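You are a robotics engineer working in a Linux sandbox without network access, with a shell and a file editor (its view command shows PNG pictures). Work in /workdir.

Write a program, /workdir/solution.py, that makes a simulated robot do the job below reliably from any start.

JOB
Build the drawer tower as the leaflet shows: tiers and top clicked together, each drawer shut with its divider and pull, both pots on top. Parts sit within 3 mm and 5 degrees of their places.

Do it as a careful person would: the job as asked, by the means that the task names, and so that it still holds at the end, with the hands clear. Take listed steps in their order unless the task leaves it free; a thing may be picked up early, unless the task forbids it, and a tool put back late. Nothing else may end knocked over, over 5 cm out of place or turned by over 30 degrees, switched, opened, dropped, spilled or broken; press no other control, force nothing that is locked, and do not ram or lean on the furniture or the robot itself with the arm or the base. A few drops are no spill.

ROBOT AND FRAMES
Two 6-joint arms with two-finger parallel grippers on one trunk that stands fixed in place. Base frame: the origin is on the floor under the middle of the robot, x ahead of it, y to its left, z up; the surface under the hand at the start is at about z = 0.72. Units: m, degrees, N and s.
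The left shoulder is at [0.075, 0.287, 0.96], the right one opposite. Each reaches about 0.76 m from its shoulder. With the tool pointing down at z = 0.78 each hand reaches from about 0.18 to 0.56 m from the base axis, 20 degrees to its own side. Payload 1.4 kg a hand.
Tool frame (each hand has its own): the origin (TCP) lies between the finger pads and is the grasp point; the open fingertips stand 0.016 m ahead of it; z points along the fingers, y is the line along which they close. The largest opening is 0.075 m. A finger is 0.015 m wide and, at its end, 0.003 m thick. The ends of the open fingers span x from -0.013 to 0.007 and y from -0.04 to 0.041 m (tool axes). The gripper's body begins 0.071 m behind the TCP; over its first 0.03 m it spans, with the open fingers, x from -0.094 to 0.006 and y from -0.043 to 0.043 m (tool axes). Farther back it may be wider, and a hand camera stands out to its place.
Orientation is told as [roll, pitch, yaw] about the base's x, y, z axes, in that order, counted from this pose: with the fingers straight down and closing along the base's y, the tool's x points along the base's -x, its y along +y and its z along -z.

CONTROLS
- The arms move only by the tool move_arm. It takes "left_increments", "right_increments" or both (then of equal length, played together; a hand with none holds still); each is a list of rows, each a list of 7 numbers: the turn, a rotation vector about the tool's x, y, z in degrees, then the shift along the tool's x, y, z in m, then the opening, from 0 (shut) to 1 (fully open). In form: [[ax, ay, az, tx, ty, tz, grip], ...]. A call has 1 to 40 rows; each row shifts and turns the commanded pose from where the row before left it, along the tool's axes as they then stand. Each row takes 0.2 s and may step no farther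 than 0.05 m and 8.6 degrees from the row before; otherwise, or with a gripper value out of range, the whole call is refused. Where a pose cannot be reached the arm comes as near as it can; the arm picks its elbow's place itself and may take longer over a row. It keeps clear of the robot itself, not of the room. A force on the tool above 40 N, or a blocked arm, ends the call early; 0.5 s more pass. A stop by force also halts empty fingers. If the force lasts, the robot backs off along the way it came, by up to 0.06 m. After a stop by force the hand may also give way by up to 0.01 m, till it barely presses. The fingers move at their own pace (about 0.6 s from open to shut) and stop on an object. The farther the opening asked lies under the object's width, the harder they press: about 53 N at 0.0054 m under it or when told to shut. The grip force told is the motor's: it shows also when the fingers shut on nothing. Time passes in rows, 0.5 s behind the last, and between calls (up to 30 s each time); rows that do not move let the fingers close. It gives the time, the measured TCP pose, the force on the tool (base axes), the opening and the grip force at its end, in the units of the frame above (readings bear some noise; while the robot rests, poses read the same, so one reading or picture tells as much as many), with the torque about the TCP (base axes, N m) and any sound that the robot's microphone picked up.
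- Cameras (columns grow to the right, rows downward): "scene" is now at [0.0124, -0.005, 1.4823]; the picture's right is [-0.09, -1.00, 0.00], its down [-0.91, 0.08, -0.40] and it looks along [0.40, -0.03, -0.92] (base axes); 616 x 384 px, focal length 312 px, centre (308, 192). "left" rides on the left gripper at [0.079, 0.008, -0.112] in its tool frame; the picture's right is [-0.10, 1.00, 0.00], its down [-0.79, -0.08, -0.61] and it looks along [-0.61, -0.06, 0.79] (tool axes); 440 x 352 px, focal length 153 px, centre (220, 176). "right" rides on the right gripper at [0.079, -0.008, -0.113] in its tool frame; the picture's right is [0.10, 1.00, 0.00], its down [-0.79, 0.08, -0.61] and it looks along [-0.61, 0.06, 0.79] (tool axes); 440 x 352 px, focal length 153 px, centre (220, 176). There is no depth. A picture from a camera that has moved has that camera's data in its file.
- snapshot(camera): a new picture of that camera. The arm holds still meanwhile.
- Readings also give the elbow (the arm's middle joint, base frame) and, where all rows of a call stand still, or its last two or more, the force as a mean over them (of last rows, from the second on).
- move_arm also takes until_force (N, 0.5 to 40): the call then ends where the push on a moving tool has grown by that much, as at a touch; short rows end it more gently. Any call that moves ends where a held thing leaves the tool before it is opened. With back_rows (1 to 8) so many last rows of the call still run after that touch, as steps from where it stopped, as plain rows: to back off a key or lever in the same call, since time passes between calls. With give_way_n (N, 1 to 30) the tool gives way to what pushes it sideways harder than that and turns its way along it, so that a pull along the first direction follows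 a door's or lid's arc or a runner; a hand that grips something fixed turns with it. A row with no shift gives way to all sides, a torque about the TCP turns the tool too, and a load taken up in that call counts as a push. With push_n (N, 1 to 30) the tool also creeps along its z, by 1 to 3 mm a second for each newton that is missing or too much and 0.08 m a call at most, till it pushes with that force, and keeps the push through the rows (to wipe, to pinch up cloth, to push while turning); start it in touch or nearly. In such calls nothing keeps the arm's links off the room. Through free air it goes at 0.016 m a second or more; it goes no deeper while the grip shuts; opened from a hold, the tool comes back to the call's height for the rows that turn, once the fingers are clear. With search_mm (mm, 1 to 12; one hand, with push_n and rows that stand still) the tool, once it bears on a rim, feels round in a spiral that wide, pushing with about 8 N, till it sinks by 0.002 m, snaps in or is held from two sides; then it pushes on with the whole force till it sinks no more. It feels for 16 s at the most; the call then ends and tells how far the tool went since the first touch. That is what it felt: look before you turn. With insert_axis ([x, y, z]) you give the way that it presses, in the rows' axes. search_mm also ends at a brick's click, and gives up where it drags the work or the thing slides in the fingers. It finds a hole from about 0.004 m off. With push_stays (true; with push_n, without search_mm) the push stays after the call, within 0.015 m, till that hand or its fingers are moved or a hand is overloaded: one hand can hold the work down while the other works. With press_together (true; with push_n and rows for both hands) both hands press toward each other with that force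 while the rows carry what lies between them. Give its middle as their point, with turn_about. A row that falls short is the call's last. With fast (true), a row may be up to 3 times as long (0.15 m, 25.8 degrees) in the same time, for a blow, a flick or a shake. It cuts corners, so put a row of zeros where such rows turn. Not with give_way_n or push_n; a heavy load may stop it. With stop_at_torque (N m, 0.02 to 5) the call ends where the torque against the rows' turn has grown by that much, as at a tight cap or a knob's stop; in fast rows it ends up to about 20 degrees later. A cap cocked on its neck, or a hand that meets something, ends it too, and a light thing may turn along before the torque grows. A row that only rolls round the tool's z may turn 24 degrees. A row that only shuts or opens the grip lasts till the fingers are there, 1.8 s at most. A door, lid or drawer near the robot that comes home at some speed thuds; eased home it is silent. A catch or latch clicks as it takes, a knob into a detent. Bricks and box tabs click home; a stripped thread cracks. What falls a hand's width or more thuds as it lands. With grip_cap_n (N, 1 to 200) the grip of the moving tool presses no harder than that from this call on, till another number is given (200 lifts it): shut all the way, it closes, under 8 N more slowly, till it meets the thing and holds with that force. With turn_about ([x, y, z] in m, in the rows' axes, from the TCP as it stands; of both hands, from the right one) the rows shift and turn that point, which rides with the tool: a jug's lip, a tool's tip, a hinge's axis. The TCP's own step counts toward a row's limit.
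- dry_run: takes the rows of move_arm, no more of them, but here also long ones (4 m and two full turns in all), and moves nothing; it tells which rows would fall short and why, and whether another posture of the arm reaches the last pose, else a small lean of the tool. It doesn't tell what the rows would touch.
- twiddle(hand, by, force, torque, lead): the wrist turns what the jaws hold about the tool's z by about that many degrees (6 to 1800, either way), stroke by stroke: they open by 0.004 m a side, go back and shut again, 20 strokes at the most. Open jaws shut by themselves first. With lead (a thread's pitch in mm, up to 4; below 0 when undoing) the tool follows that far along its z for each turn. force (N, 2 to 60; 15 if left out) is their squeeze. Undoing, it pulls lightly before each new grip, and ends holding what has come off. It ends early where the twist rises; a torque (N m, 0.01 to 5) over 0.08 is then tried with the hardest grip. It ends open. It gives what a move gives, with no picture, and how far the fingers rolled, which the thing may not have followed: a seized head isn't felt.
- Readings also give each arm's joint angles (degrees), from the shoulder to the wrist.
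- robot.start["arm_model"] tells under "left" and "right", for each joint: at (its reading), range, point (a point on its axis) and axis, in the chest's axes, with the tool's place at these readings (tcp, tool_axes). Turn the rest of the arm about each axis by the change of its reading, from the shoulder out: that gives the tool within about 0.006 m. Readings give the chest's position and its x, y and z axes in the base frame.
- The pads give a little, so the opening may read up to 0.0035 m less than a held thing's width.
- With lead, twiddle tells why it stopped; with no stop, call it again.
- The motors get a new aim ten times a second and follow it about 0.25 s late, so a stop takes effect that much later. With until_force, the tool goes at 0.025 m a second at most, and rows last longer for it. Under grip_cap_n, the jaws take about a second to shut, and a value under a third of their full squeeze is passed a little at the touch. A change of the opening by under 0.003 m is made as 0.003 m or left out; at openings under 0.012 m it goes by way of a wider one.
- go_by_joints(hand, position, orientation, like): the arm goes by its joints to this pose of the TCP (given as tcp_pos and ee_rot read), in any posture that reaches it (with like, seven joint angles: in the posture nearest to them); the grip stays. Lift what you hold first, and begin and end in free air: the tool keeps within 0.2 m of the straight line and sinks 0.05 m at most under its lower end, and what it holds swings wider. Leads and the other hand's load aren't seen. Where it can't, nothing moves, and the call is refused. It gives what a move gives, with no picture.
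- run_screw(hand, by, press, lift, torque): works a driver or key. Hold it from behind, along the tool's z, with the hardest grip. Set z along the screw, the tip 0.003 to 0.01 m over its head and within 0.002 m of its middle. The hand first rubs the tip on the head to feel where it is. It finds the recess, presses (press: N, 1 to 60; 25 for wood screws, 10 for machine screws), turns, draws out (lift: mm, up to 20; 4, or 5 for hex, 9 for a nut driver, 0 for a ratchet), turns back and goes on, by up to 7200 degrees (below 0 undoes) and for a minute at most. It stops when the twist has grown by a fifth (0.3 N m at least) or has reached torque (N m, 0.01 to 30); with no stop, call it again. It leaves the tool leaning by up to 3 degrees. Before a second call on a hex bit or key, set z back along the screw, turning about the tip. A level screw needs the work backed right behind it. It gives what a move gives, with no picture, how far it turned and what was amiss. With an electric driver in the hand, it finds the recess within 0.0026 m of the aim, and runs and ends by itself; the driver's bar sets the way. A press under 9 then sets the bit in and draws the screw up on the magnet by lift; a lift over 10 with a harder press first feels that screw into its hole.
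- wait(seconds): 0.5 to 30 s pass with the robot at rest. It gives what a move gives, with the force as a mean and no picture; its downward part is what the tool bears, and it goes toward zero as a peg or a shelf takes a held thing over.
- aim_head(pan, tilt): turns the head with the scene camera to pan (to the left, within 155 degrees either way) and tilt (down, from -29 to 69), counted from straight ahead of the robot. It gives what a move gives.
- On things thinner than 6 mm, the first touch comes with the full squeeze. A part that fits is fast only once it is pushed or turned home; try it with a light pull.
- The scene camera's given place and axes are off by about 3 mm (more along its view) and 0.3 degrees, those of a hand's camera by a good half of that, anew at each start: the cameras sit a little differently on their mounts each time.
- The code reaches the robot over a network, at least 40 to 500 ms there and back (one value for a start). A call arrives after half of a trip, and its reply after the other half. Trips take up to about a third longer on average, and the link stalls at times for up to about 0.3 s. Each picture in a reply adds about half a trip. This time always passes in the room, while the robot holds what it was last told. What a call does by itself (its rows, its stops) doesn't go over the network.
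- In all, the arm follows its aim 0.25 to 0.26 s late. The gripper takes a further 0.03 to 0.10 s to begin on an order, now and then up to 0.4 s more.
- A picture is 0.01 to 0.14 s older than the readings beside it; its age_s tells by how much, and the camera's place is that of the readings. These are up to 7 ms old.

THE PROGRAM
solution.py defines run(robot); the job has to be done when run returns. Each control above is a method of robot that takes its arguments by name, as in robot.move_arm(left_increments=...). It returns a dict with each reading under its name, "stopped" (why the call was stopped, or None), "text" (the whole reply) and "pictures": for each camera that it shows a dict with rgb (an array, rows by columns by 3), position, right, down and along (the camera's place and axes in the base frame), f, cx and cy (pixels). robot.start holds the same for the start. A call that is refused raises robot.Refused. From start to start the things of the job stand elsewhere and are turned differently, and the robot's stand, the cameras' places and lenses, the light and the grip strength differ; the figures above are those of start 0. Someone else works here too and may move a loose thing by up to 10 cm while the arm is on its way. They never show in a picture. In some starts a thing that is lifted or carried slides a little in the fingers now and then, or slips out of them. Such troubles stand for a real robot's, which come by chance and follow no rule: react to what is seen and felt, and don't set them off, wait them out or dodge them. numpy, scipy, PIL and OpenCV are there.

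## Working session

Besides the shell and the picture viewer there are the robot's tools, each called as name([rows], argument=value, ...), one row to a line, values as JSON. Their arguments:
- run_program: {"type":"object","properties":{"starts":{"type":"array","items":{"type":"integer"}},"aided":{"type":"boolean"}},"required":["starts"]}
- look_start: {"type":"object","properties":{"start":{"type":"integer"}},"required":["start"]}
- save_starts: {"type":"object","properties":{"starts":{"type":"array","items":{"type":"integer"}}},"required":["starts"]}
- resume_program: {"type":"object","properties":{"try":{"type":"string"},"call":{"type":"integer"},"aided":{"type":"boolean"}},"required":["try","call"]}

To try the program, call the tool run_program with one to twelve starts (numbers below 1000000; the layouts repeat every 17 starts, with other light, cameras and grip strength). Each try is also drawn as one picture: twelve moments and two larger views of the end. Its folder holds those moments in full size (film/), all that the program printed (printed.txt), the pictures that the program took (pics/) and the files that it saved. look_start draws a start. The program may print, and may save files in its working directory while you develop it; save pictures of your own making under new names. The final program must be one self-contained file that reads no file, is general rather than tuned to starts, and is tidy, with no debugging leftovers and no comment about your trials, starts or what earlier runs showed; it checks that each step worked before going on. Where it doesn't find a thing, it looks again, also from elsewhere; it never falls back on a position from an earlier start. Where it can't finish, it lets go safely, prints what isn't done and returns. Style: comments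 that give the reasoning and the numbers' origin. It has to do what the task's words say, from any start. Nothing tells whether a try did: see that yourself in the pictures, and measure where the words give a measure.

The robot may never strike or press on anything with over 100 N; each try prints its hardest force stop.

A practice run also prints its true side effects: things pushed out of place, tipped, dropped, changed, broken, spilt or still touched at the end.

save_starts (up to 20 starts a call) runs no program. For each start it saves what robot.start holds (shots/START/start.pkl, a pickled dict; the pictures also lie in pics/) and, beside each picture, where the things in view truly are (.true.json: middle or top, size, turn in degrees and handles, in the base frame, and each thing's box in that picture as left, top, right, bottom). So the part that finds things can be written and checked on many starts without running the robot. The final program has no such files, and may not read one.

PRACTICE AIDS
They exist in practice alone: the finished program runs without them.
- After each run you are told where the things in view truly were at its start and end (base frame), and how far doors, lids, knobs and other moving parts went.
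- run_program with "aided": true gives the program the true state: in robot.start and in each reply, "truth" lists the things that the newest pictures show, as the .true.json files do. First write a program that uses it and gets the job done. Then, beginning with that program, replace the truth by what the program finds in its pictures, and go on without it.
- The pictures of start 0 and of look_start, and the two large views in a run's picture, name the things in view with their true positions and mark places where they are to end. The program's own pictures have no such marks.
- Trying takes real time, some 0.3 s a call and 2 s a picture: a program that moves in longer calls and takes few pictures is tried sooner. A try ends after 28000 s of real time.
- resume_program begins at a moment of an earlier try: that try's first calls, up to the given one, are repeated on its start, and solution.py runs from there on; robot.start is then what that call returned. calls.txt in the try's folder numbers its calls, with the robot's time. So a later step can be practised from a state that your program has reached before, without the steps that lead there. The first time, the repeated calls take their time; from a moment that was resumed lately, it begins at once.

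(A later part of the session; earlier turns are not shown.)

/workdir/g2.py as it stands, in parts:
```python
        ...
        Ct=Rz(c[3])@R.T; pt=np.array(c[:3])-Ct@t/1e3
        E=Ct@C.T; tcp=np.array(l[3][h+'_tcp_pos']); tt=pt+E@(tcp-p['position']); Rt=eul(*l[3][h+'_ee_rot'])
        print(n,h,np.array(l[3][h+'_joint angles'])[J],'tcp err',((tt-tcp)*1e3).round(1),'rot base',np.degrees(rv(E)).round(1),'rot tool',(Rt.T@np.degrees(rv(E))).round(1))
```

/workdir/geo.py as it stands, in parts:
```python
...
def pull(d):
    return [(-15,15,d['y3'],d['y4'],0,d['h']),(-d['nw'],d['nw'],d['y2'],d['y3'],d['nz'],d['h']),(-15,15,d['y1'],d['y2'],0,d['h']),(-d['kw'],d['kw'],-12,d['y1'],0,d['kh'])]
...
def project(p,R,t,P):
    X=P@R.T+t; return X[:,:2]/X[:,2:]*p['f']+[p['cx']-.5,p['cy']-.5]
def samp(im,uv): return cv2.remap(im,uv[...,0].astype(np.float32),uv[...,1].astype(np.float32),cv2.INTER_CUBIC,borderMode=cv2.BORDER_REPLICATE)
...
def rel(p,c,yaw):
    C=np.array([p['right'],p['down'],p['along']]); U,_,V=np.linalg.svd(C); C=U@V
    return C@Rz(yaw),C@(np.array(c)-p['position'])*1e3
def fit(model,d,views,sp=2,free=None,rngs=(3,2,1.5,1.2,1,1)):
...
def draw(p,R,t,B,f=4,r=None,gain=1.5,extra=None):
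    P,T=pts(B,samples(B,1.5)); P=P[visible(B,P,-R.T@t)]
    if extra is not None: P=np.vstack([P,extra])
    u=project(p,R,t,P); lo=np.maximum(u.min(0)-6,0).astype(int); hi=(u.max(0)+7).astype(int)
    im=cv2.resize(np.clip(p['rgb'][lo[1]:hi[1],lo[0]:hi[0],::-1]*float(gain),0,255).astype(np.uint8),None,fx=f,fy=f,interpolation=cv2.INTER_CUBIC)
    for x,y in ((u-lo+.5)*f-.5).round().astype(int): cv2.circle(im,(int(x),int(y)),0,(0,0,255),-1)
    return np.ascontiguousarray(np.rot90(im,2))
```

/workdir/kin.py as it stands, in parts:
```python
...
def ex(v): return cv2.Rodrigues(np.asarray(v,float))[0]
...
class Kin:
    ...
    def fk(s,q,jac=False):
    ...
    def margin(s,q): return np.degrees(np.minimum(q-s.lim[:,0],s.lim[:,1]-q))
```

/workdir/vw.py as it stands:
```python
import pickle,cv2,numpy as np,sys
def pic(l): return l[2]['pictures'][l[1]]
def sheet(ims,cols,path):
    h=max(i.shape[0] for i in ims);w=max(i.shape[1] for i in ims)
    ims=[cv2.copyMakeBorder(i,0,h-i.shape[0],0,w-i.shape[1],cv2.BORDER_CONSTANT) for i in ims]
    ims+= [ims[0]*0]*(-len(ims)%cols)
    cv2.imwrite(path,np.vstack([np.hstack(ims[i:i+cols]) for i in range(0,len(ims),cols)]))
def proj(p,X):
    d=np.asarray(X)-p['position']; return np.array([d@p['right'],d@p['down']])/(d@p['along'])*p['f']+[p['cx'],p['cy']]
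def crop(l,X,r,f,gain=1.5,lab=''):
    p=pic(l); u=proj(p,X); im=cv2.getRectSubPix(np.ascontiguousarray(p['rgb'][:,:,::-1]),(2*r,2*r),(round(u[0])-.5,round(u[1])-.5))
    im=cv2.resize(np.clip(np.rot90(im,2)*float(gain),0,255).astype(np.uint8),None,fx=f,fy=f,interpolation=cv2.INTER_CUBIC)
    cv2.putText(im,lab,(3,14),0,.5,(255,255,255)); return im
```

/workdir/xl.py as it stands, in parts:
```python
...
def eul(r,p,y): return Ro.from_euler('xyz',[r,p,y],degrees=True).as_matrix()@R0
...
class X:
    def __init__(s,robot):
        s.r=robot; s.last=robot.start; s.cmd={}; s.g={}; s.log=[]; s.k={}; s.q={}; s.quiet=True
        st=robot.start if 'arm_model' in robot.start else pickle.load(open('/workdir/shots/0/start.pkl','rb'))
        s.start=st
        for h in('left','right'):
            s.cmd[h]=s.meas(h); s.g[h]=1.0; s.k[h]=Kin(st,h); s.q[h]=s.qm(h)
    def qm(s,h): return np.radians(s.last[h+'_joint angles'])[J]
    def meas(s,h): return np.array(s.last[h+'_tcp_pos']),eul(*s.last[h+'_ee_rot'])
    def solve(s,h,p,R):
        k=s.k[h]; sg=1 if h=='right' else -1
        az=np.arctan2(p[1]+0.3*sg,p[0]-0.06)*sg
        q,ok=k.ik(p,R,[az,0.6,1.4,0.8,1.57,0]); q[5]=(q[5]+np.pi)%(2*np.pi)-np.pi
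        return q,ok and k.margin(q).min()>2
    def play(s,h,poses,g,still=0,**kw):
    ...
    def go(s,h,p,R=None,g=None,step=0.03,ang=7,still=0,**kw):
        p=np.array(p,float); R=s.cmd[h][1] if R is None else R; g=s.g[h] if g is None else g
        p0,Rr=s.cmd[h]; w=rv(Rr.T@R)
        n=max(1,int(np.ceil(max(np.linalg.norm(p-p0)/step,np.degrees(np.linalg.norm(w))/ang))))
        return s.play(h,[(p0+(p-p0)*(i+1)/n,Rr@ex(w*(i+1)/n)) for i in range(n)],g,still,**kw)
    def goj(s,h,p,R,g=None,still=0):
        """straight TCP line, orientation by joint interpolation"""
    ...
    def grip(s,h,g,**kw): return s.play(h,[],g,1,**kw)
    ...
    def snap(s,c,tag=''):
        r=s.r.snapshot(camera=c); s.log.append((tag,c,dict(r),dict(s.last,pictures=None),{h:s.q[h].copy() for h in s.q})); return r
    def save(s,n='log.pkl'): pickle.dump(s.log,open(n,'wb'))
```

```bash
cd /workdir; python3 - <<'E'
from vw import *
L=pickle.load(open('runs/006_start0/log.pkl','rb'))
print([(i,l[0],l[1]) for i,l in enumerate(L)])
def full(i,f=2,g=1.5): return cv2.resize(np.clip(np.rot90(pic(L[i])['rgb'][:,:,::-1],2)*g,0,255).astype(np.uint8),None,fx=f,fy=f,interpolation=cv2.INTER_CUBIC)
sheet([full(i,g=1.8) for i in range(len(L)-4,len(L))],2,'v/a.png')
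sheet([full(i,3,1.3)[500:,200:1120] for i in (0,1,4,7)],2,'v/b.png')
E
```

```text
[(0, 'drawer', 'right'), (1, 'drawer', 'right'), (2, 'drawer', 'right'), (3, 'tier', 'right'), (4, 'tier', 'right'), (5, 'tier', 'right'), (6, 'top', 'right'), (7, 'top', 'right'), (8, 'top', 'right'), (9, 'div', 'right'), (10, 'div', 'right'), (11, 'div', 'right'), (12, 'div', 'right'), (13, 'pre', 'right'), (14, 'at', 'right'), (15, 'held', 'right'), (16, 'held', 'right'), (17, 'held', 'right'), (18, '', 'scene'), (19, 'under', 'left'), (20, 'under', 'left'), (21, 'under', 'left'), (22, 'under', 'left')]
```

View /workdir/v/a.png

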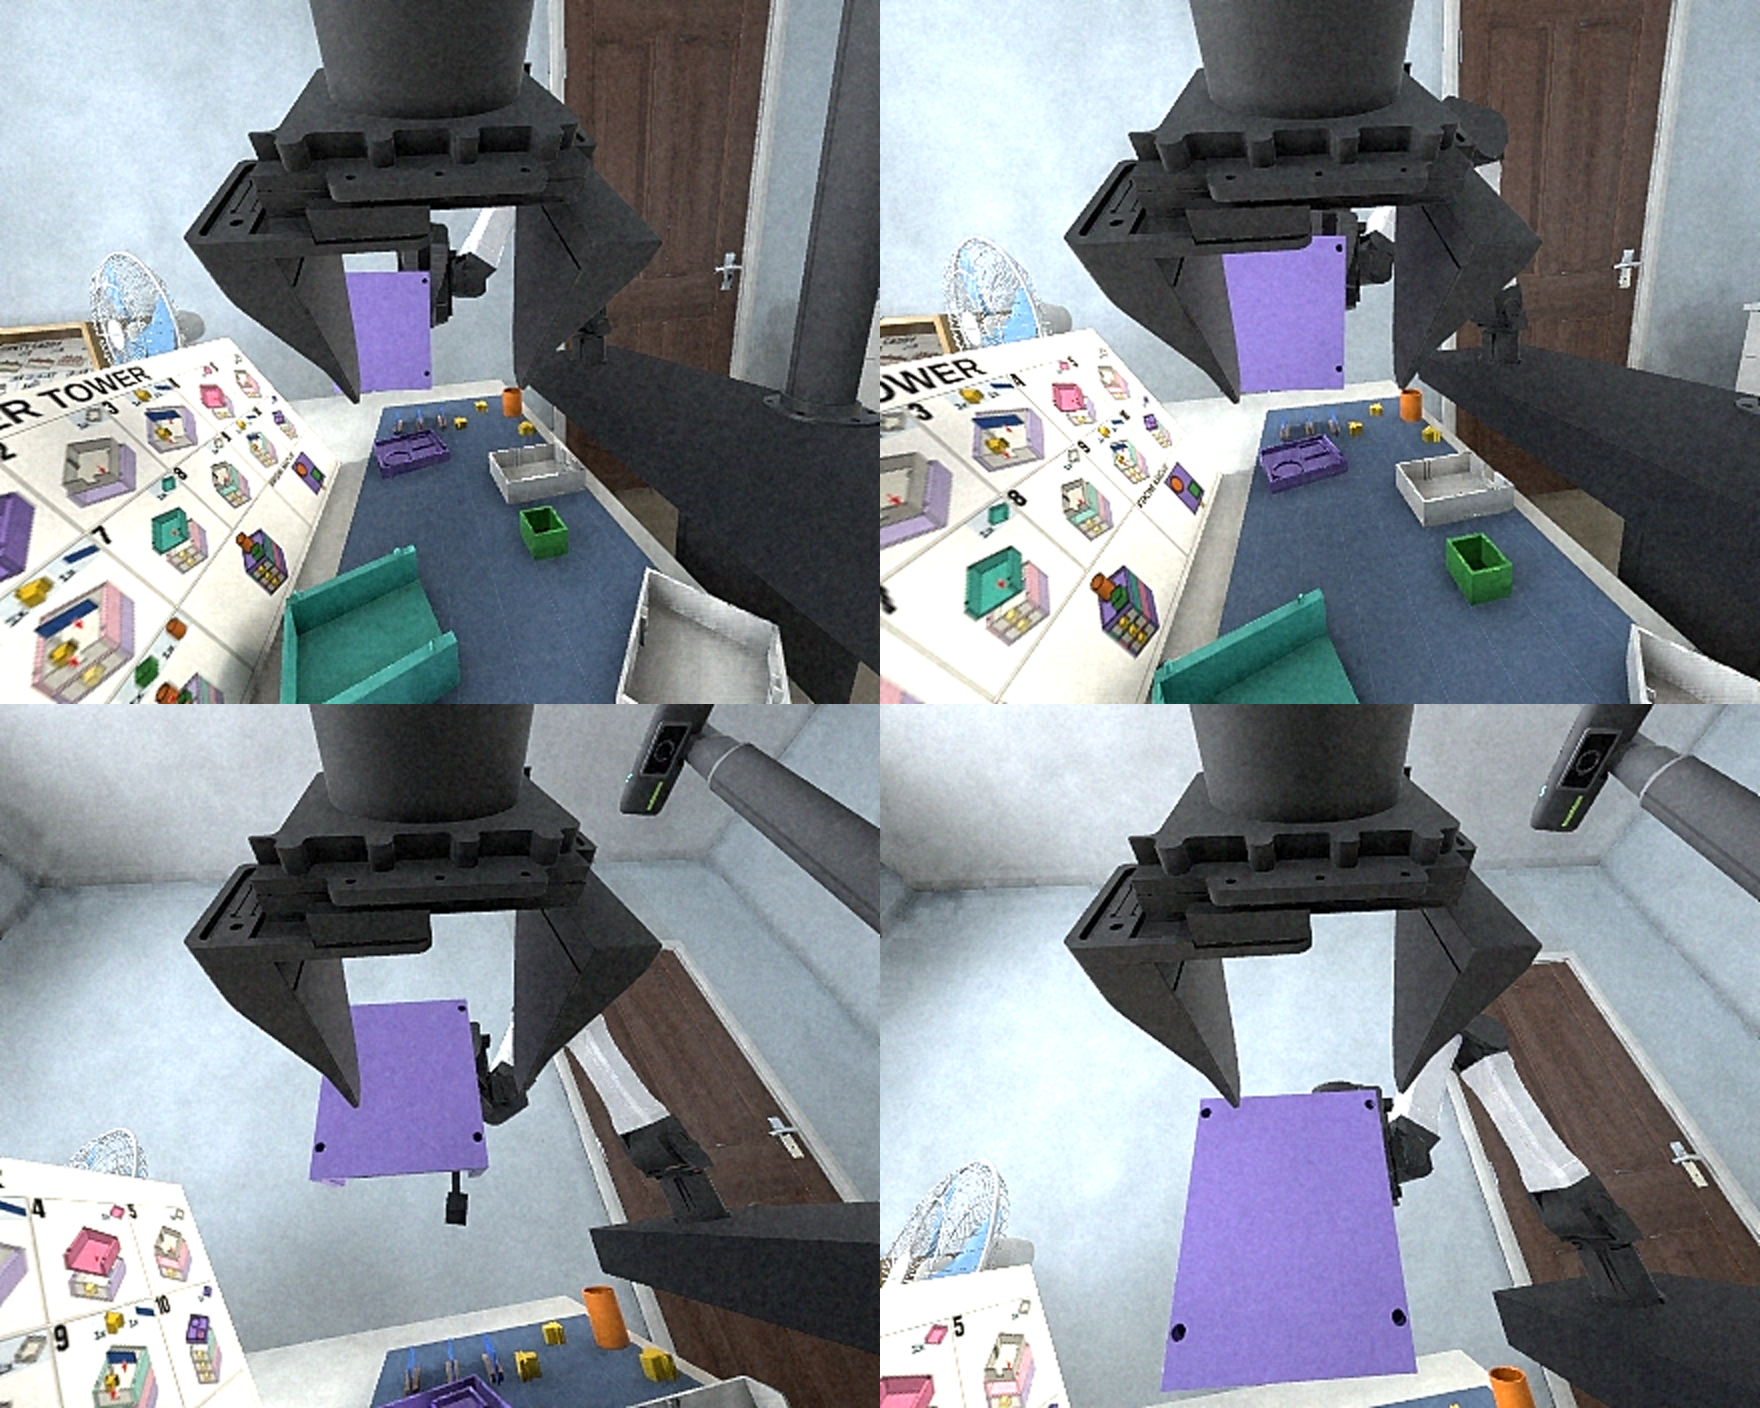

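View /workdir/v/b.png

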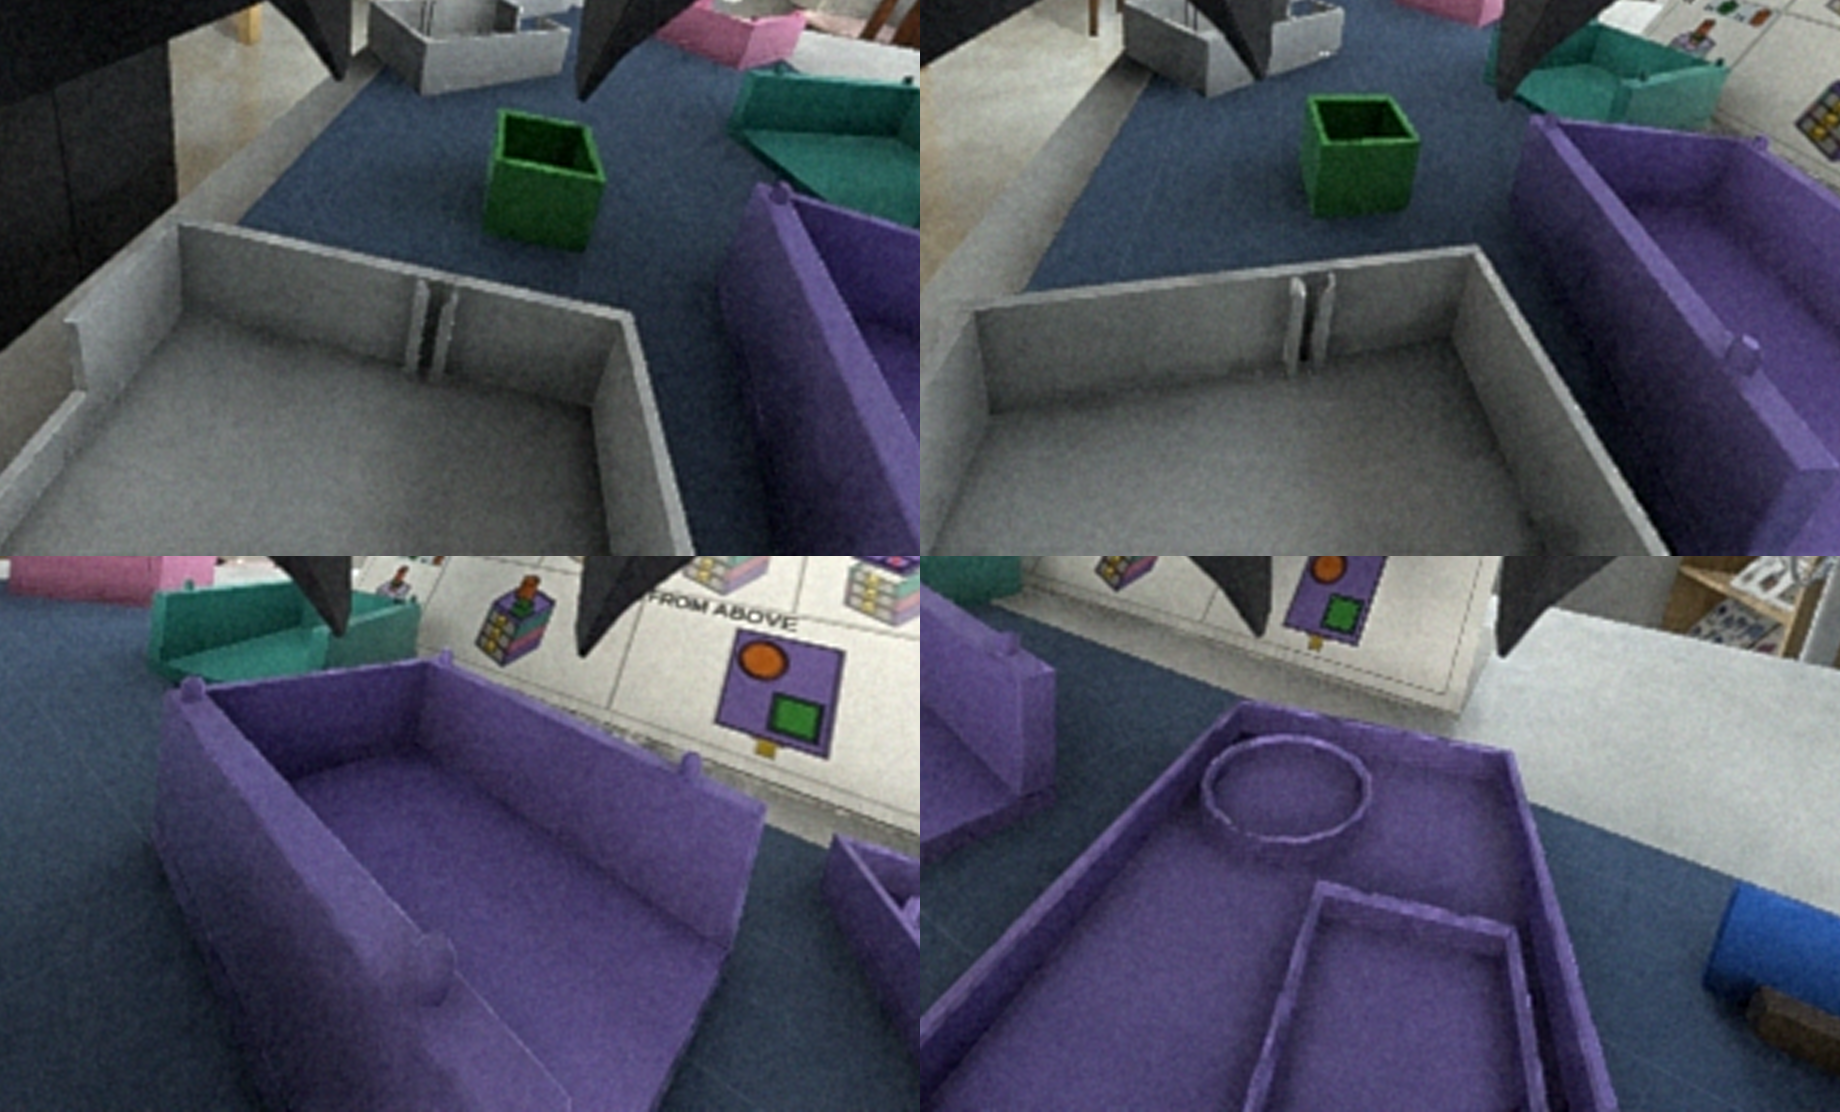

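```bash
cd /workdir; cat > g3.py <<'E'
from g1 import *
L6=pickle.load(open('runs/006_start0/log.pkl','rb'))
def corr(l,c,yaw):
    # right arm of start 0: apply the rough orientation error seen before
    p=dict(pic(l)); C=np.array([p['right'],p['down'],p['along']]).T; tcp=np.array(l[3][l[1]+'_tcp_pos'])
    E=ex(np.radians([-2,-2.5,4.7])); C=E@C; p['position']=tcp+[0,.003,.002]+E@(p['position']-tcp); p['right'],p['down'],p['along']=C.T
    return (p,)+rel(p,c,yaw)
import geo
oc=geo.coarse; geo.coarse=lambda *a:oc(*a,rad=7)
v=[corr(L[i],[.336,-.334,.726],-94) for i in (18,20,22,23,24,25,26,27)]
d,po=fit(pull,dict(y1=3,y2=5.5,y3=9.5,y4=12,nw=10.5,h=19.5,nz=3,kw=7,kh=19),v,sp=1,free=['y1','y2','y3','y4','nw','kw','kh','h'],rngs=(2,2,1.5,1.2,1,1,1))
ims=[draw(a[0],*b,pull(d),6) for a,b in zip(v,po)][3:]
for a,(R,t) in zip(v,po): print((-R.T@t).round(1),(-a[1].T@a[2]).round(1))
sheet(ims,5,'v/a.png')
v=[corr(L[i],[.449,-.24,.726],-74) for i in (8,10,12)]+[corr(L6[i],[.449,-.24,.726],-74) for i in (6,7,8)]
d,po=fit(top,dict(t=3,h=21,fl=9,sx=20,sy=-28,so=23,si=20.7,sh=15),v,free=['t','sx','sy','so','si','sh','h'],rngs=(2,2,1.5,1.2,1,1))
def elev(a,b,x,lim,res=.08,ax=0):
    y,z=np.meshgrid(np.arange(lim[0],lim[1],res),np.arange(lim[3],lim[2],-res)); P=np.stack([y*0+x,y,z] if ax==0 else [y,y*0+x,z],-1).reshape(-1,3)
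    im=samp(a[0]['rgb'].astype(np.float32),project(a[0],*b,P).reshape(*y.shape,2)); im=np.clip(im*220/np.percentile(im,99),0,255).astype(np.uint8)[:,:,::-1].copy()
    for g in range(-100,100,5):
        i=int(round((g-lim[0])/res)); j=int(round((lim[3]-g)/res))
        if 0<=i<im.shape[1]: im[::8,i]=(0,255,255); cv2.putText(im,str(g),(i+2,12),0,.4,(0,255,255))
        if 0<=j<im.shape[0]: im[j,::8]=(0,255,255); cv2.putText(im,str(g),(2,j-2),0,.4,(0,255,255))
    return im
ims=[elev(v[4],po[4],-7.3,(0,38,-3,35),ax=1)]
v=[corr(L[i],[.251,-.12,.726],-86) for i in (29,30)]+[corr(L6[i],[.251,-.12,.726],-86) for i in (0,1)]
d,po=fit(drawer,dict(W=42.3,t=3,tf=3,h=35,fl=3,nw=11,nz=15,rx=35.5,r0=7,r1=10,r2=14,r3=17,rh=33),v,free=['t','tf','nw','nz'])
ims+=[elev(v[2],po[2],-35.5,(-3,27,-1,37)),elev(v[2],po[2],-39.3,(-3,27,-1,37)),elev(v[3],po[3],-35.5,(-3,27,-1,37))]
sheet(ims,4,'v/b.png')
E
python3 g3.py
```

```text
{'y1': 2.34, 'y2': 5.3, 'y3': 9.44, 'y4': 12.4, 'nw': 10.47, 'h': 19.16, 'nz': 3.0, 'kw': 7.86, 'kh': 18.26} med res 0.147 2288
[ 33.8  14.6 177.9] [ 32.2  12.2 176. ]
[ 14.9 -43.1 173.2] [ 10.4 -43.9 171.6]
[-43.7 -29.1 170.1] [-42.2 -23.5 170.1]
[-54.1 -26.  115.8] [-55.4 -26.  110.4]
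[-27.5 -54.6 116.9] [-24.6 -54.9 108.9]
[ 17.  -55.9 119.8] [ 18.  -55.3 111.1]
[ 51.3 -30.  119.8] [ 48.9 -27.4 114.5]
[ 52.3  18.1 123.6] [ 49.5  17.1 120.6]
{'t': 3.35, 'h': 19.47, 'fl': 9.0, 'sx': 19.95, 'sy': -27.97, 'so': 23.04, 'si': 20.32, 'sh': 13.99} med res 0.194 3286
{'W': 42.3, 't': 3.19, 'tf': 3.1, 'h': 35.0, 'fl': 3.0, 'nw': 10.96, 'nz': 15.8, 'rx': 35.5, 'r0': 7.0, 'r1': 10.0, 'r2': 14.0, 'r3': 17.0, 'rh': 33.0} med res 0.097 1450
```

View /workdir/v/a.png

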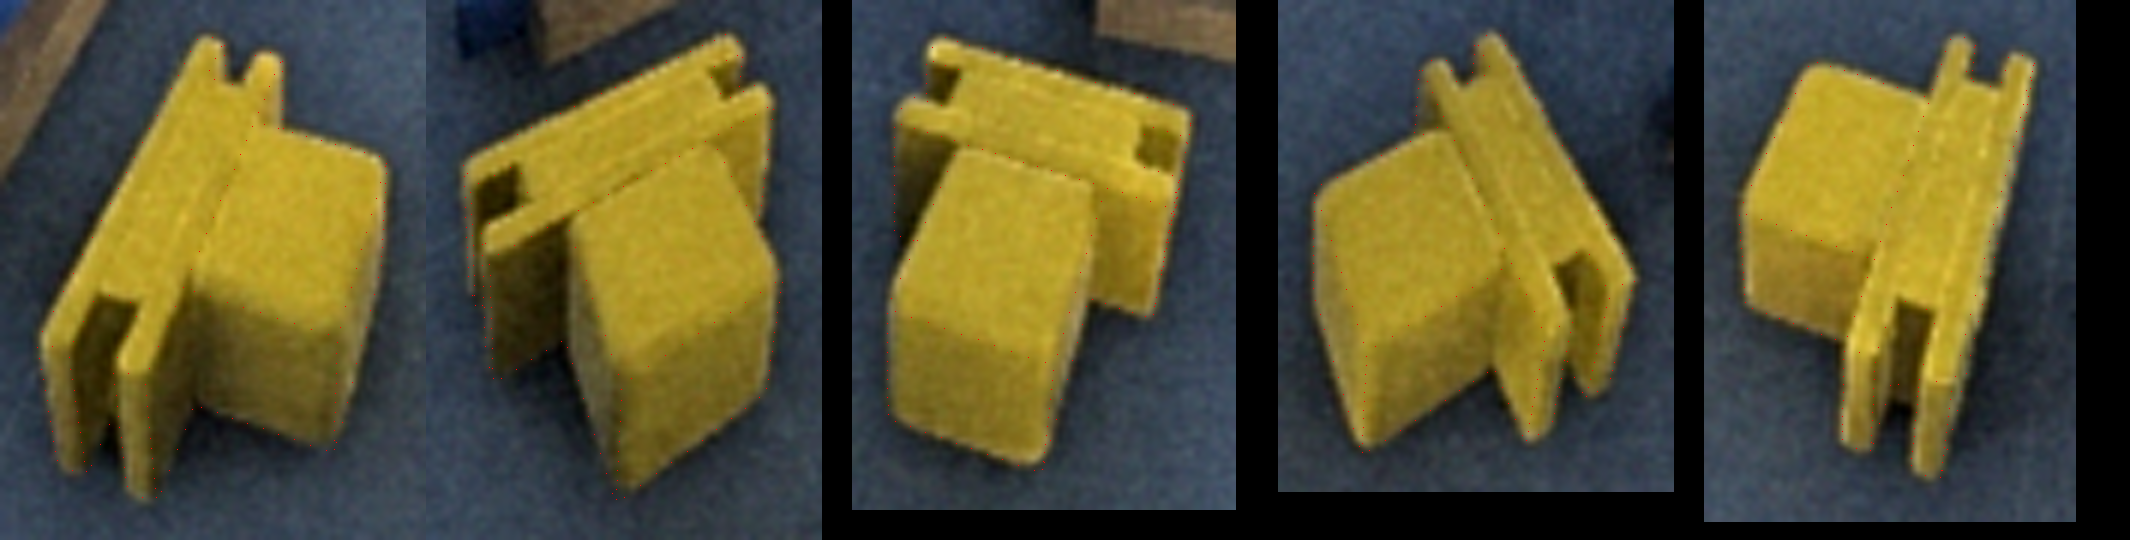

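View /workdir/v/b.png

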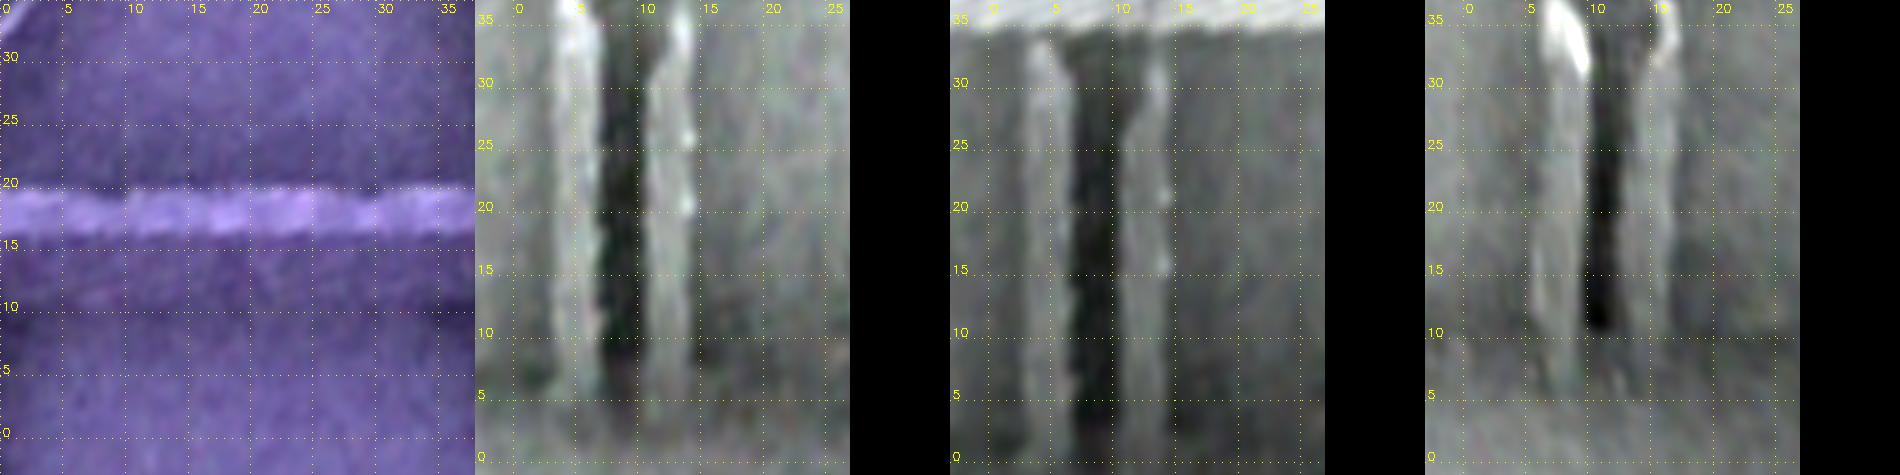

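```bash
cd /workdir
cat > solution.py <<'E'
import sys; sys.path.insert(0,'/workdir')
from xl import *
def run(robot):
    x=X(robot); rng=np.random.default_rng(0)
    x.go('left',[0.25,0.42,1.0],eul(0,0,0)); x.go('right',[0.25,-0.42,1.0],eul(0,0,0)); x.snap('scene','scene')
    tr=x.log[-1][2]['truth']
    if abs(robot.start['right_tcp_pos'][0]-0.358)<.002:
        x.goj('right',[0.40,-0.08,0.95],eul(0,0,0)); x.goj('left',[0.40,0.02,0.985],eul(0,-50,-90),g=1); x.snap('left','grip')
        x.goj('right',[0.40,-0.08,0.95],eul(0,0,90)); x.snap('left','grip')
        x.grip('right',0); x.snap('left','grip'); x.snap('right','own')
        x.goj('right',[0.40,-0.08,0.95],eul(0,0,0)); x.snap('left','grip')
        x.grip('right',.5); x.snap('right','own'); x.grip('right',1); x.snap('right','own')
        x.goj('left',[0.25,0.42,1.0],eul(0,0,0))
    for h,sg in(('right',-1),('left',1)):
        T=[t for t in tr if t['name'] in('drawer tier','top tray') and (t['centre'][1]*sg>-0.1)]
        n=0
        while n<26:
            t=T[rng.integers(len(T))]; c=np.array(t['centre'])
            az=np.degrees(np.arctan2(c[1]-0.3*sg,c[0]-0.06)); y=az+rng.uniform(-100,100); pit=rng.uniform(-35,5); R=eul(rng.uniform(-15,15),pit,y)
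            cam=c-R@ex([0,-np.radians(rng.uniform(10,18)),0])@[0,0,1]*rng.uniform(.19,.26); p=cam-R@[0.079,0,-0.112]
            if p[2]<0.81 or cam[0]<0.2 or cam[0]>0.56 or p[0]>0.56 or not x.solve(h,p,R)[1] or x.k[h].margin(x.solve(h,p,R)[0]).min()<8: continue
            x.goj(h,p,R,still=2); x.snap(h,'cal'); n+=1
        if h=='right':
            t=[t for t in T if t['name']=='drawer tier'][0]; c=np.array(t['centre']); y=30
            x.goj(h,c+[0.03,0.02,0.06],eul(0,-15,y),still=2); q0=x.q[h].copy()
            for j in range(6):
                for d in (.2,.4,.6,.8,1,1.5,2,1.8,1.6,1.4,1.2,1,.5,0):
                    q=q0.copy(); q[j]+=np.radians(d); x.play(h,[x.k[h].fk(q)],1,still=1); x.snap(h,'j%d %g'%(j,d))
                if abs(robot.start['right_tcp_pos'][0]-0.358)>.002 and j==0: break
        x.goj(h,[0.25,0.42*sg,1.0],eul(0,0,0))
    x.save()
E
```

```text
(no output)
```

run_program(starts=[0,3,7], aided=true)

```text
start 0: the program ran to its end; ended at 368 s after 293 calls; force stops 0; side effects: none; picture: runs/007_start0/film.png
truly, at the start (base frame, m): drawer tier middle [0.399, -0.083, 0.751], turned -9.0 degrees; drawer pull middle [0.336, -0.334, 0.736], turned -94.0 degrees; small drawer middle [0.229, 0.146, 0.743], turned 134.0 degrees; drawer divider middle [0.48, -0.366, 0.741], turned -90.0 degrees; drawer pull middle [0.273, -0.417, 0.736], turned 90.0 degrees; small drawer middle [0.251, -0.12, 0.743], turned -86.0 degrees; drawer divider middle [0.428, -0.366, 0.741], turned -90.0 degrees; drawer divider middle [0.376, -0.366, 0.741], turned -90.0 degrees; drawer pull middle [0.208, -0.275, 0.736], turned 106.0 degrees; small drawer middle [0.246, 0.327, 0.743], turned -35.0 degrees; pen cup middle [0.204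, -0.377, 0.756], turned -73.0 degrees; clip pot middle [0.286, -0.001, 0.743], turned 94.0 degrees; drawer tier middle [0.467, 0.332, 0.751], turned 136.0 degrees; drawer tier middle [0.479, 0.089, 0.751], turned -70.0 degrees; top tray middle [0.449, -0.24, 0.736], turned -74.0 degrees; work board middle [0.356, -0.066, 0.727], turned -90.0 degrees
truly, at the end (base frame, m): drawer tier middle [0.399, -0.083, 0.751], turned -9.0 degrees; drawer pull middle [0.336, -0.334, 0.736], turned -94.0 degrees; small drawer middle [0.229, 0.146, 0.743], turned 134.0 degrees; drawer divider middle [0.48, -0.366, 0.741], turned -90.0 degrees; drawer pull middle [0.273, -0.417, 0.736], turned 90.0 degrees; small drawer middle [0.251, -0.12, 0.743], turned -86.0 degrees; drawer divider middle [0.428, -0.366, 0.741], turned -90.0 degrees; drawer divider middle [0.376, -0.366, 0.741], turned -90.0 degrees; drawer pull middle [0.208, -0.275, 0.736], turned 106.0 degrees; small drawer middle [0.246, 0.327, 0.743], turned -35.0 degrees; pen cup middle [0.204, -0.377, 0.756], turned -73.0 degrees; clip pot middle [0.286, -0.001, 0.743], turned 94.0 degrees; drawer tier middle [0.467, 0.332, 0.751], turned 136.0 degrees; drawer tier middle [0.479, 0.089, 0.751], turned -70.0 degrees; top tray middle [0.449, -0.24, 0.736], turned -74.0 degrees
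!! None ['right hand out of reach, approached as far as the arm can: row 8 (row 8: the arm would meet the other arm; short by 0.0 m and 5.0 degrees)', "right joints allow a turn about the tool's z of: [140.0, 0.0]"]

start 3: the program ran to its end; ended at 208 s after 138 calls; force stops 0; side effects: none; picture: runs/007_start3/film.png
truly, at the start (base frame, m): drawer tier middle [0.48, -0.08, 0.751], turned -90.0 degrees; drawer pull middle [0.297, -0.324, 0.736], turned -65.0 degrees; small drawer middle [0.296, 0.156, 0.743], turned -134.0 degrees; drawer divider middle [0.535, -0.38, 0.741], turned -90.0 degrees; drawer pull middle [0.286, -0.411, 0.736], turned -28.0 degrees; small drawer middle [0.305, -0.135, 0.743], turned -86.0 degrees; drawer divider middle [0.483, -0.38, 0.741], turned -90.0 degrees; drawer divider middle [0.431, -0.38, 0.741], turned -90.0 degrees; drawer pull middle [0.377, -0.267, 0.736], turned 31.0 degrees; small drawer middle [0.302, 0.328, 0.743], turned 159.0 degrees; pen cup middle [0.247, -0.253, 0.756], turned 140.0 degrees; clip pot middle [0.358, -0.037, 0.743], turned 63.0 degrees; drawer tier middle [0.534, 0.246, 0.751], turned -152.0 degrees; drawer tier middle [0.495, 0.075, 0.751], turned -86.0 degrees; top tray middle [0.545, -0.22, 0.736], turned -111.0 degrees; work board middle [0.41, -0.08, 0.727], turned -90.0 degrees
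truly, at the end (base frame, m): drawer tier middle [0.48, -0.08, 0.751], turned -90.0 degrees; drawer pull middle [0.297, -0.324, 0.736], turned -65.0 degrees; small drawer middle [0.296, 0.156, 0.743], turned -134.0 degrees; drawer divider middle [0.535, -0.38, 0.741], turned -90.0 degrees; drawer pull middle [0.286, -0.411, 0.736], turned -28.0 degrees; small drawer middle [0.305, -0.135, 0.743], turned -86.0 degrees; drawer divider middle [0.483, -0.38, 0.741], turned -90.0 degrees; drawer divider middle [0.431, -0.38, 0.741], turned -90.0 degrees; drawer pull middle [0.377, -0.267, 0.736], turned 31.0 degrees; small drawer middle [0.302, 0.328, 0.743], turned 159.0 degrees; pen cup middle [0.247, -0.253, 0.756], turned 140.0 degrees; clip pot middle [0.358, -0.037, 0.743], turned 63.0 degrees; drawer tier middle [0.534, 0.246, 0.751], turned -152.0 degrees; drawer tier middle [0.495, 0.075, 0.751], turned -86.0 degrees; top tray middle [0.545, -0.22, 0.736], turned -111.0 degrees

start 7: the program ran to its end; ended at 225 s after 138 calls; force stops 0; side effects: none; picture: runs/007_start7/film.png
truly, at the start (base frame, m): drawer tier middle [0.43, 0.02, 0.751], turned -90.0 degrees; drawer pull middle [0.322, -0.204, 0.736], turned 60.0 degrees; small drawer middle [0.275, 0.2, 0.743], turned -94.0 degrees; drawer divider middle [0.485, -0.28, 0.741], turned -90.0 degrees; drawer pull middle [0.292, -0.256, 0.736], turned -81.0 degrees; small drawer middle [0.271, -0.016, 0.743], turned 34.0 degrees; drawer divider middle [0.433, -0.28, 0.741], turned -90.0 degrees; drawer divider middle [0.381, -0.28, 0.741], turned -90.0 degrees; drawer pull middle [0.186, -0.317, 0.736], turned -33.0 degrees; small drawer middle [0.222, 0.399, 0.743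], turned -4.0 degrees; pen cup middle [0.215, -0.197, 0.756], turned 2.0 degrees; clip pot middle [0.257, 0.106, 0.743], turned -82.0 degrees; drawer tier middle [0.453, 0.426, 0.751], turned 103.0 degrees; drawer tier middle [0.468, 0.179, 0.751], turned -109.0 degrees; top tray middle [0.463, -0.112, 0.736], turned 98.0 degrees; work board middle [0.36, 0.02, 0.727], turned -90.0 degrees
truly, at the end (base frame, m): drawer tier middle [0.43, 0.02, 0.751], turned -90.0 degrees; drawer pull middle [0.322, -0.204, 0.736], turned 60.0 degrees; small drawer middle [0.275, 0.2, 0.743], turned -94.0 degrees; drawer divider middle [0.485, -0.28, 0.741], turned -90.0 degrees; drawer pull middle [0.292, -0.256, 0.736], turned -81.0 degrees; small drawer middle [0.271, -0.016, 0.743], turned 34.0 degrees; drawer divider middle [0.433, -0.28, 0.741], turned -90.0 degrees; drawer divider middle [0.381, -0.28, 0.741], turned -90.0 degrees; drawer pull middle [0.186, -0.317, 0.736], turned -33.0 degrees; small drawer middle [0.222, 0.399, 0.743], turned -4.0 degrees; pen cup middle [0.215, -0.197, 0.756], turned 2.0 degrees; clip pot middle [0.257, 0.106, 0.743], turned -82.0 degrees; drawer tier middle [0.453, 0.426, 0.751], turned 103.0 degrees; drawer tier middle [0.468, 0.179, 0.751], turned -109.0 degrees; top tray middle [0.463, -0.112, 0.736], turned 98.0 degrees
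```

```bash
ls /workdir/runs
```

```text
002_start1
003_start0
004_start0
005_start0
006_start0
007_start0
007_start3
007_start7
```

```bash
cd /workdir; python3 - <<'E'
from vw import *
L=pickle.load(open('runs/007_start0/log.pkl','rb'))
print([(i,l[0],l[1]) for i,l in enumerate(L[:9])])
def full(i,f=2,g=1.5): return cv2.resize(np.clip(np.rot90(pic(L[i])['rgb'][:,:,::-1],2)*g,0,255).astype(np.uint8),None,fx=f,fy=f,interpolation=cv2.INTER_CUBIC)
sheet([full(i,1.4,g=1.8) for i in (1,2,3,4,5,6)],3,'v/a.png')
E
```

```text
[(0, 'scene', 'scene'), (1, 'grip', 'left'), (2, 'grip', 'left'), (3, 'grip', 'left'), (4, 'own', 'right'), (5, 'grip', 'left'), (6, 'own', 'right'), (7, 'own', 'right'), (8, 'cal', 'right')]
```

View /workdir/v/a.png

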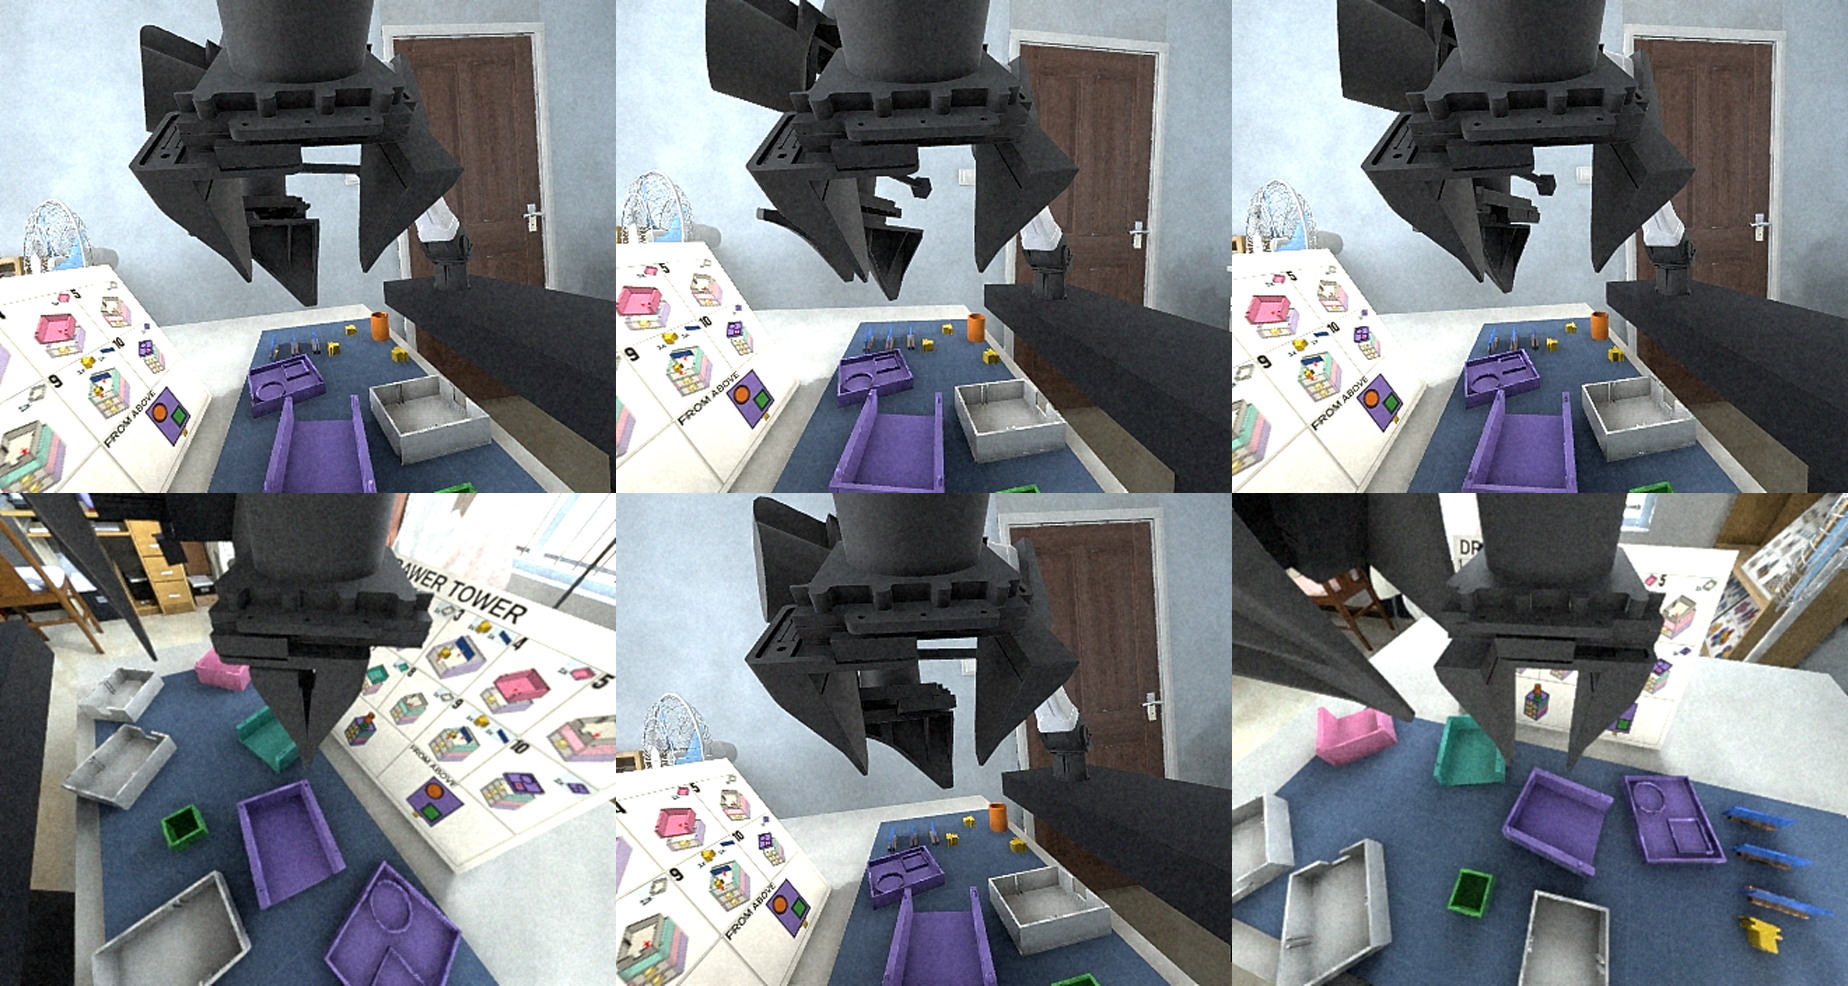

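```bash
cd /workdir; python3 - <<'E'
from vw import *
from xl import *
from geo import samp
L=pickle.load(open('runs/007_start0/log.pkl','rb'))
def plane(l,ax,val,lim,res=.25):
    p=pic(l); t=np.array(l[3]['right_tcp_pos']); R=eul(*l[3]['right_ee_rot'])
    a,z=np.meshgrid(np.arange(lim[0],lim[1],res),np.arange(lim[2],lim[3],res)); P=np.stack([a*0+val,a,z] if ax==0 else [a,a*0+val,z],-1)/1e3@R.T+t-p['position']
    uv=np.stack([P@p['right'],P@p['down']],-1)/(P@p['along'])[...,None]*p['f']+[p['cx']-.5,p['cy']-.5]
    im=np.clip(samp(p['rgb'].astype(np.float32),uv)*2.2,0,255).astype(np.uint8)[:,:,::-1].copy()
    for g in range(-200,200,10):
        i=int(round((g-lim[0])/res)); j=int(round((g-lim[2])/res))
        if 0<=i<im.shape[1]: im[::8,i]=(0,0,255); cv2.putText(im,str(g),(i+2,12),0,.35,(0,255,255))
        if 0<=j<im.shape[0]: im[j,::8]=(0,0,255); cv2.putText(im,str(g),(2,j-2),0,.35,(0,0,255))
    return im
sheet([plane(L[5],1,0,(-110,30,-100,30)),plane(L[7],0,6,(-80,80,-100,30)),plane(L[4],0,6,(-50,50,-100,30))],3,'v/a.png')
st=pickle.load(open('shots/0/start.pkl','rb')); k=Kin(st,'right')
row=[]
for l in L:
    if l[0][:1]=='j':
        j=int(l[0][1]); q=np.array(l[3]['right_joint angles'])[J]; qc=np.degrees(l[4]['right'])
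        row.append('%s:%.2f'%(l[0][3:],q[j]-qc[j]))
        if len(row)==14: print(j,' '.join(row),(q-qc).round(2)); row=[]
for s in (0,3,7):
    L=pickle.load(open(f'runs/007_start{s}/log.pkl','rb'))
    for h in('right','left'):
        ls=[l for l in L if l[0]=='cal' and l[1]==h]
        e=np.array([np.array(l[3][h+'_joint angles'])[J]-np.degrees(l[4][h]) for l in ls])[1:]; sg=np.sign(np.diff([l[4][h] for l in ls],axis=0))
        print(s,h,'mean',e.mean(0).round(2),'lag',(-e*sg).mean(0).round(2),'sd',(e*sg).std(0).round(2))
E
```

```text
0 0.2:3.49 0.4:3.49 0.6:3.49 0.8:3.39 1:3.39 1.5:3.39 2:3.49 1.8:3.59 1.6:3.69 1.4:3.79 1.2:3.69 1:3.69 0.5:3.69 0:3.69 [ 3.69 -2.13  2.28  2.43 -3.4  -0.43]
1 0.2:-2.33 0.4:-2.33 0.6:-2.53 0.8:-2.33 1:-2.53 1.5:-2.43 2:-2.53 1.8:-2.43 1.6:-2.13 1.4:-2.03 1.2:-1.93 1:-1.73 0.5:-1.63 0:-1.63 [ 3.59 -1.63  2.28  2.43 -3.6  -0.43]
2 0.2:2.38 0.4:2.48 0.6:2.38 0.8:2.38 1:2.18 1.5:1.98 2:2.78 1.8:2.78 1.6:2.78 1.4:2.78 1.2:2.58 1:2.78 0.5:2.78 0:2.58 [ 3.49 -2.03  2.58  2.23 -3.6  -0.43]
3 0.2:2.03 0.4:1.83 0.6:1.63 0.8:1.63 1:2.03 1.5:2.13 2:2.33 1.8:2.53 1.6:2.73 1.4:2.43 1.2:2.63 1:2.03 0.5:2.13 0:2.43 [ 3.39 -2.03  2.68  2.43 -3.6  -0.53]
4 0.2:-3.80 0.4:-3.80 0.6:-4.00 0.8:-4.10 1:-3.90 1.5:-3.90 2:-4.00 1.8:-3.80 1.6:-3.60 1.4:-3.40 1.2:-3.50 1:-3.30 0.5:-3.20 0:-3.10 [ 3.59 -2.03  2.48  2.03 -3.1  -0.53]
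5 0.2:-0.73 0.4:-0.63 0.6:-0.83 0.8:-1.03 1:-0.63 1.5:-0.73 2:-0.93 1.8:-0.73 1.6:-0.53 1.4:-0.33 1.2:-0.43 1:-0.23 0.5:-0.03 0:-0.33 [ 3.49 -2.03  2.48  1.93 -3.5  -0.33]
0 right mean [ 2.78 -0.63  0.74  3.4  -2.76 -1.58] lag [-0.13  0.39  0.88 -0.12  0.84 -0.35] sd [2.8  1.76 1.72 3.7  2.88 1.7 ]
0 left mean [ 0.06 -0.1   0.17 -0.15  0.01  0.06] lag [0.12 0.43 0.34 0.17 0.26 0.25] sd [0.13 0.33 0.42 0.34 0.13 0.19]
3 right mean [-0.07 -0.18  0.44 -0.21 -0.05 -0.13] lag [0.05 0.33 0.44 0.24 0.26 0.33] sd [0.14 0.52 0.59 0.38 0.12 0.2 ]
3 left mean [ 0.01  0.03  0.17 -0.11  0.08 -0.03] lag [0.14 0.38 0.25 0.18 0.25 0.29] sd [0.1  0.38 0.72 0.46 0.1  0.16]
7 right mean [ 0.01  0.3  -0.45  0.26  0.13 -0.06] lag [0.12 0.2  0.03 0.09 0.29 0.32] sd [0.14 0.43 0.62 0.39 0.17 0.15]
7 left mean [ 0.05  0.03 -0.12 -0.04  0.05 -0.01] lag [0.14 0.39 0.17 0.24 0.24 0.24] sd [0.12 0.27 0.43 0.28 0.14 0.17]
```

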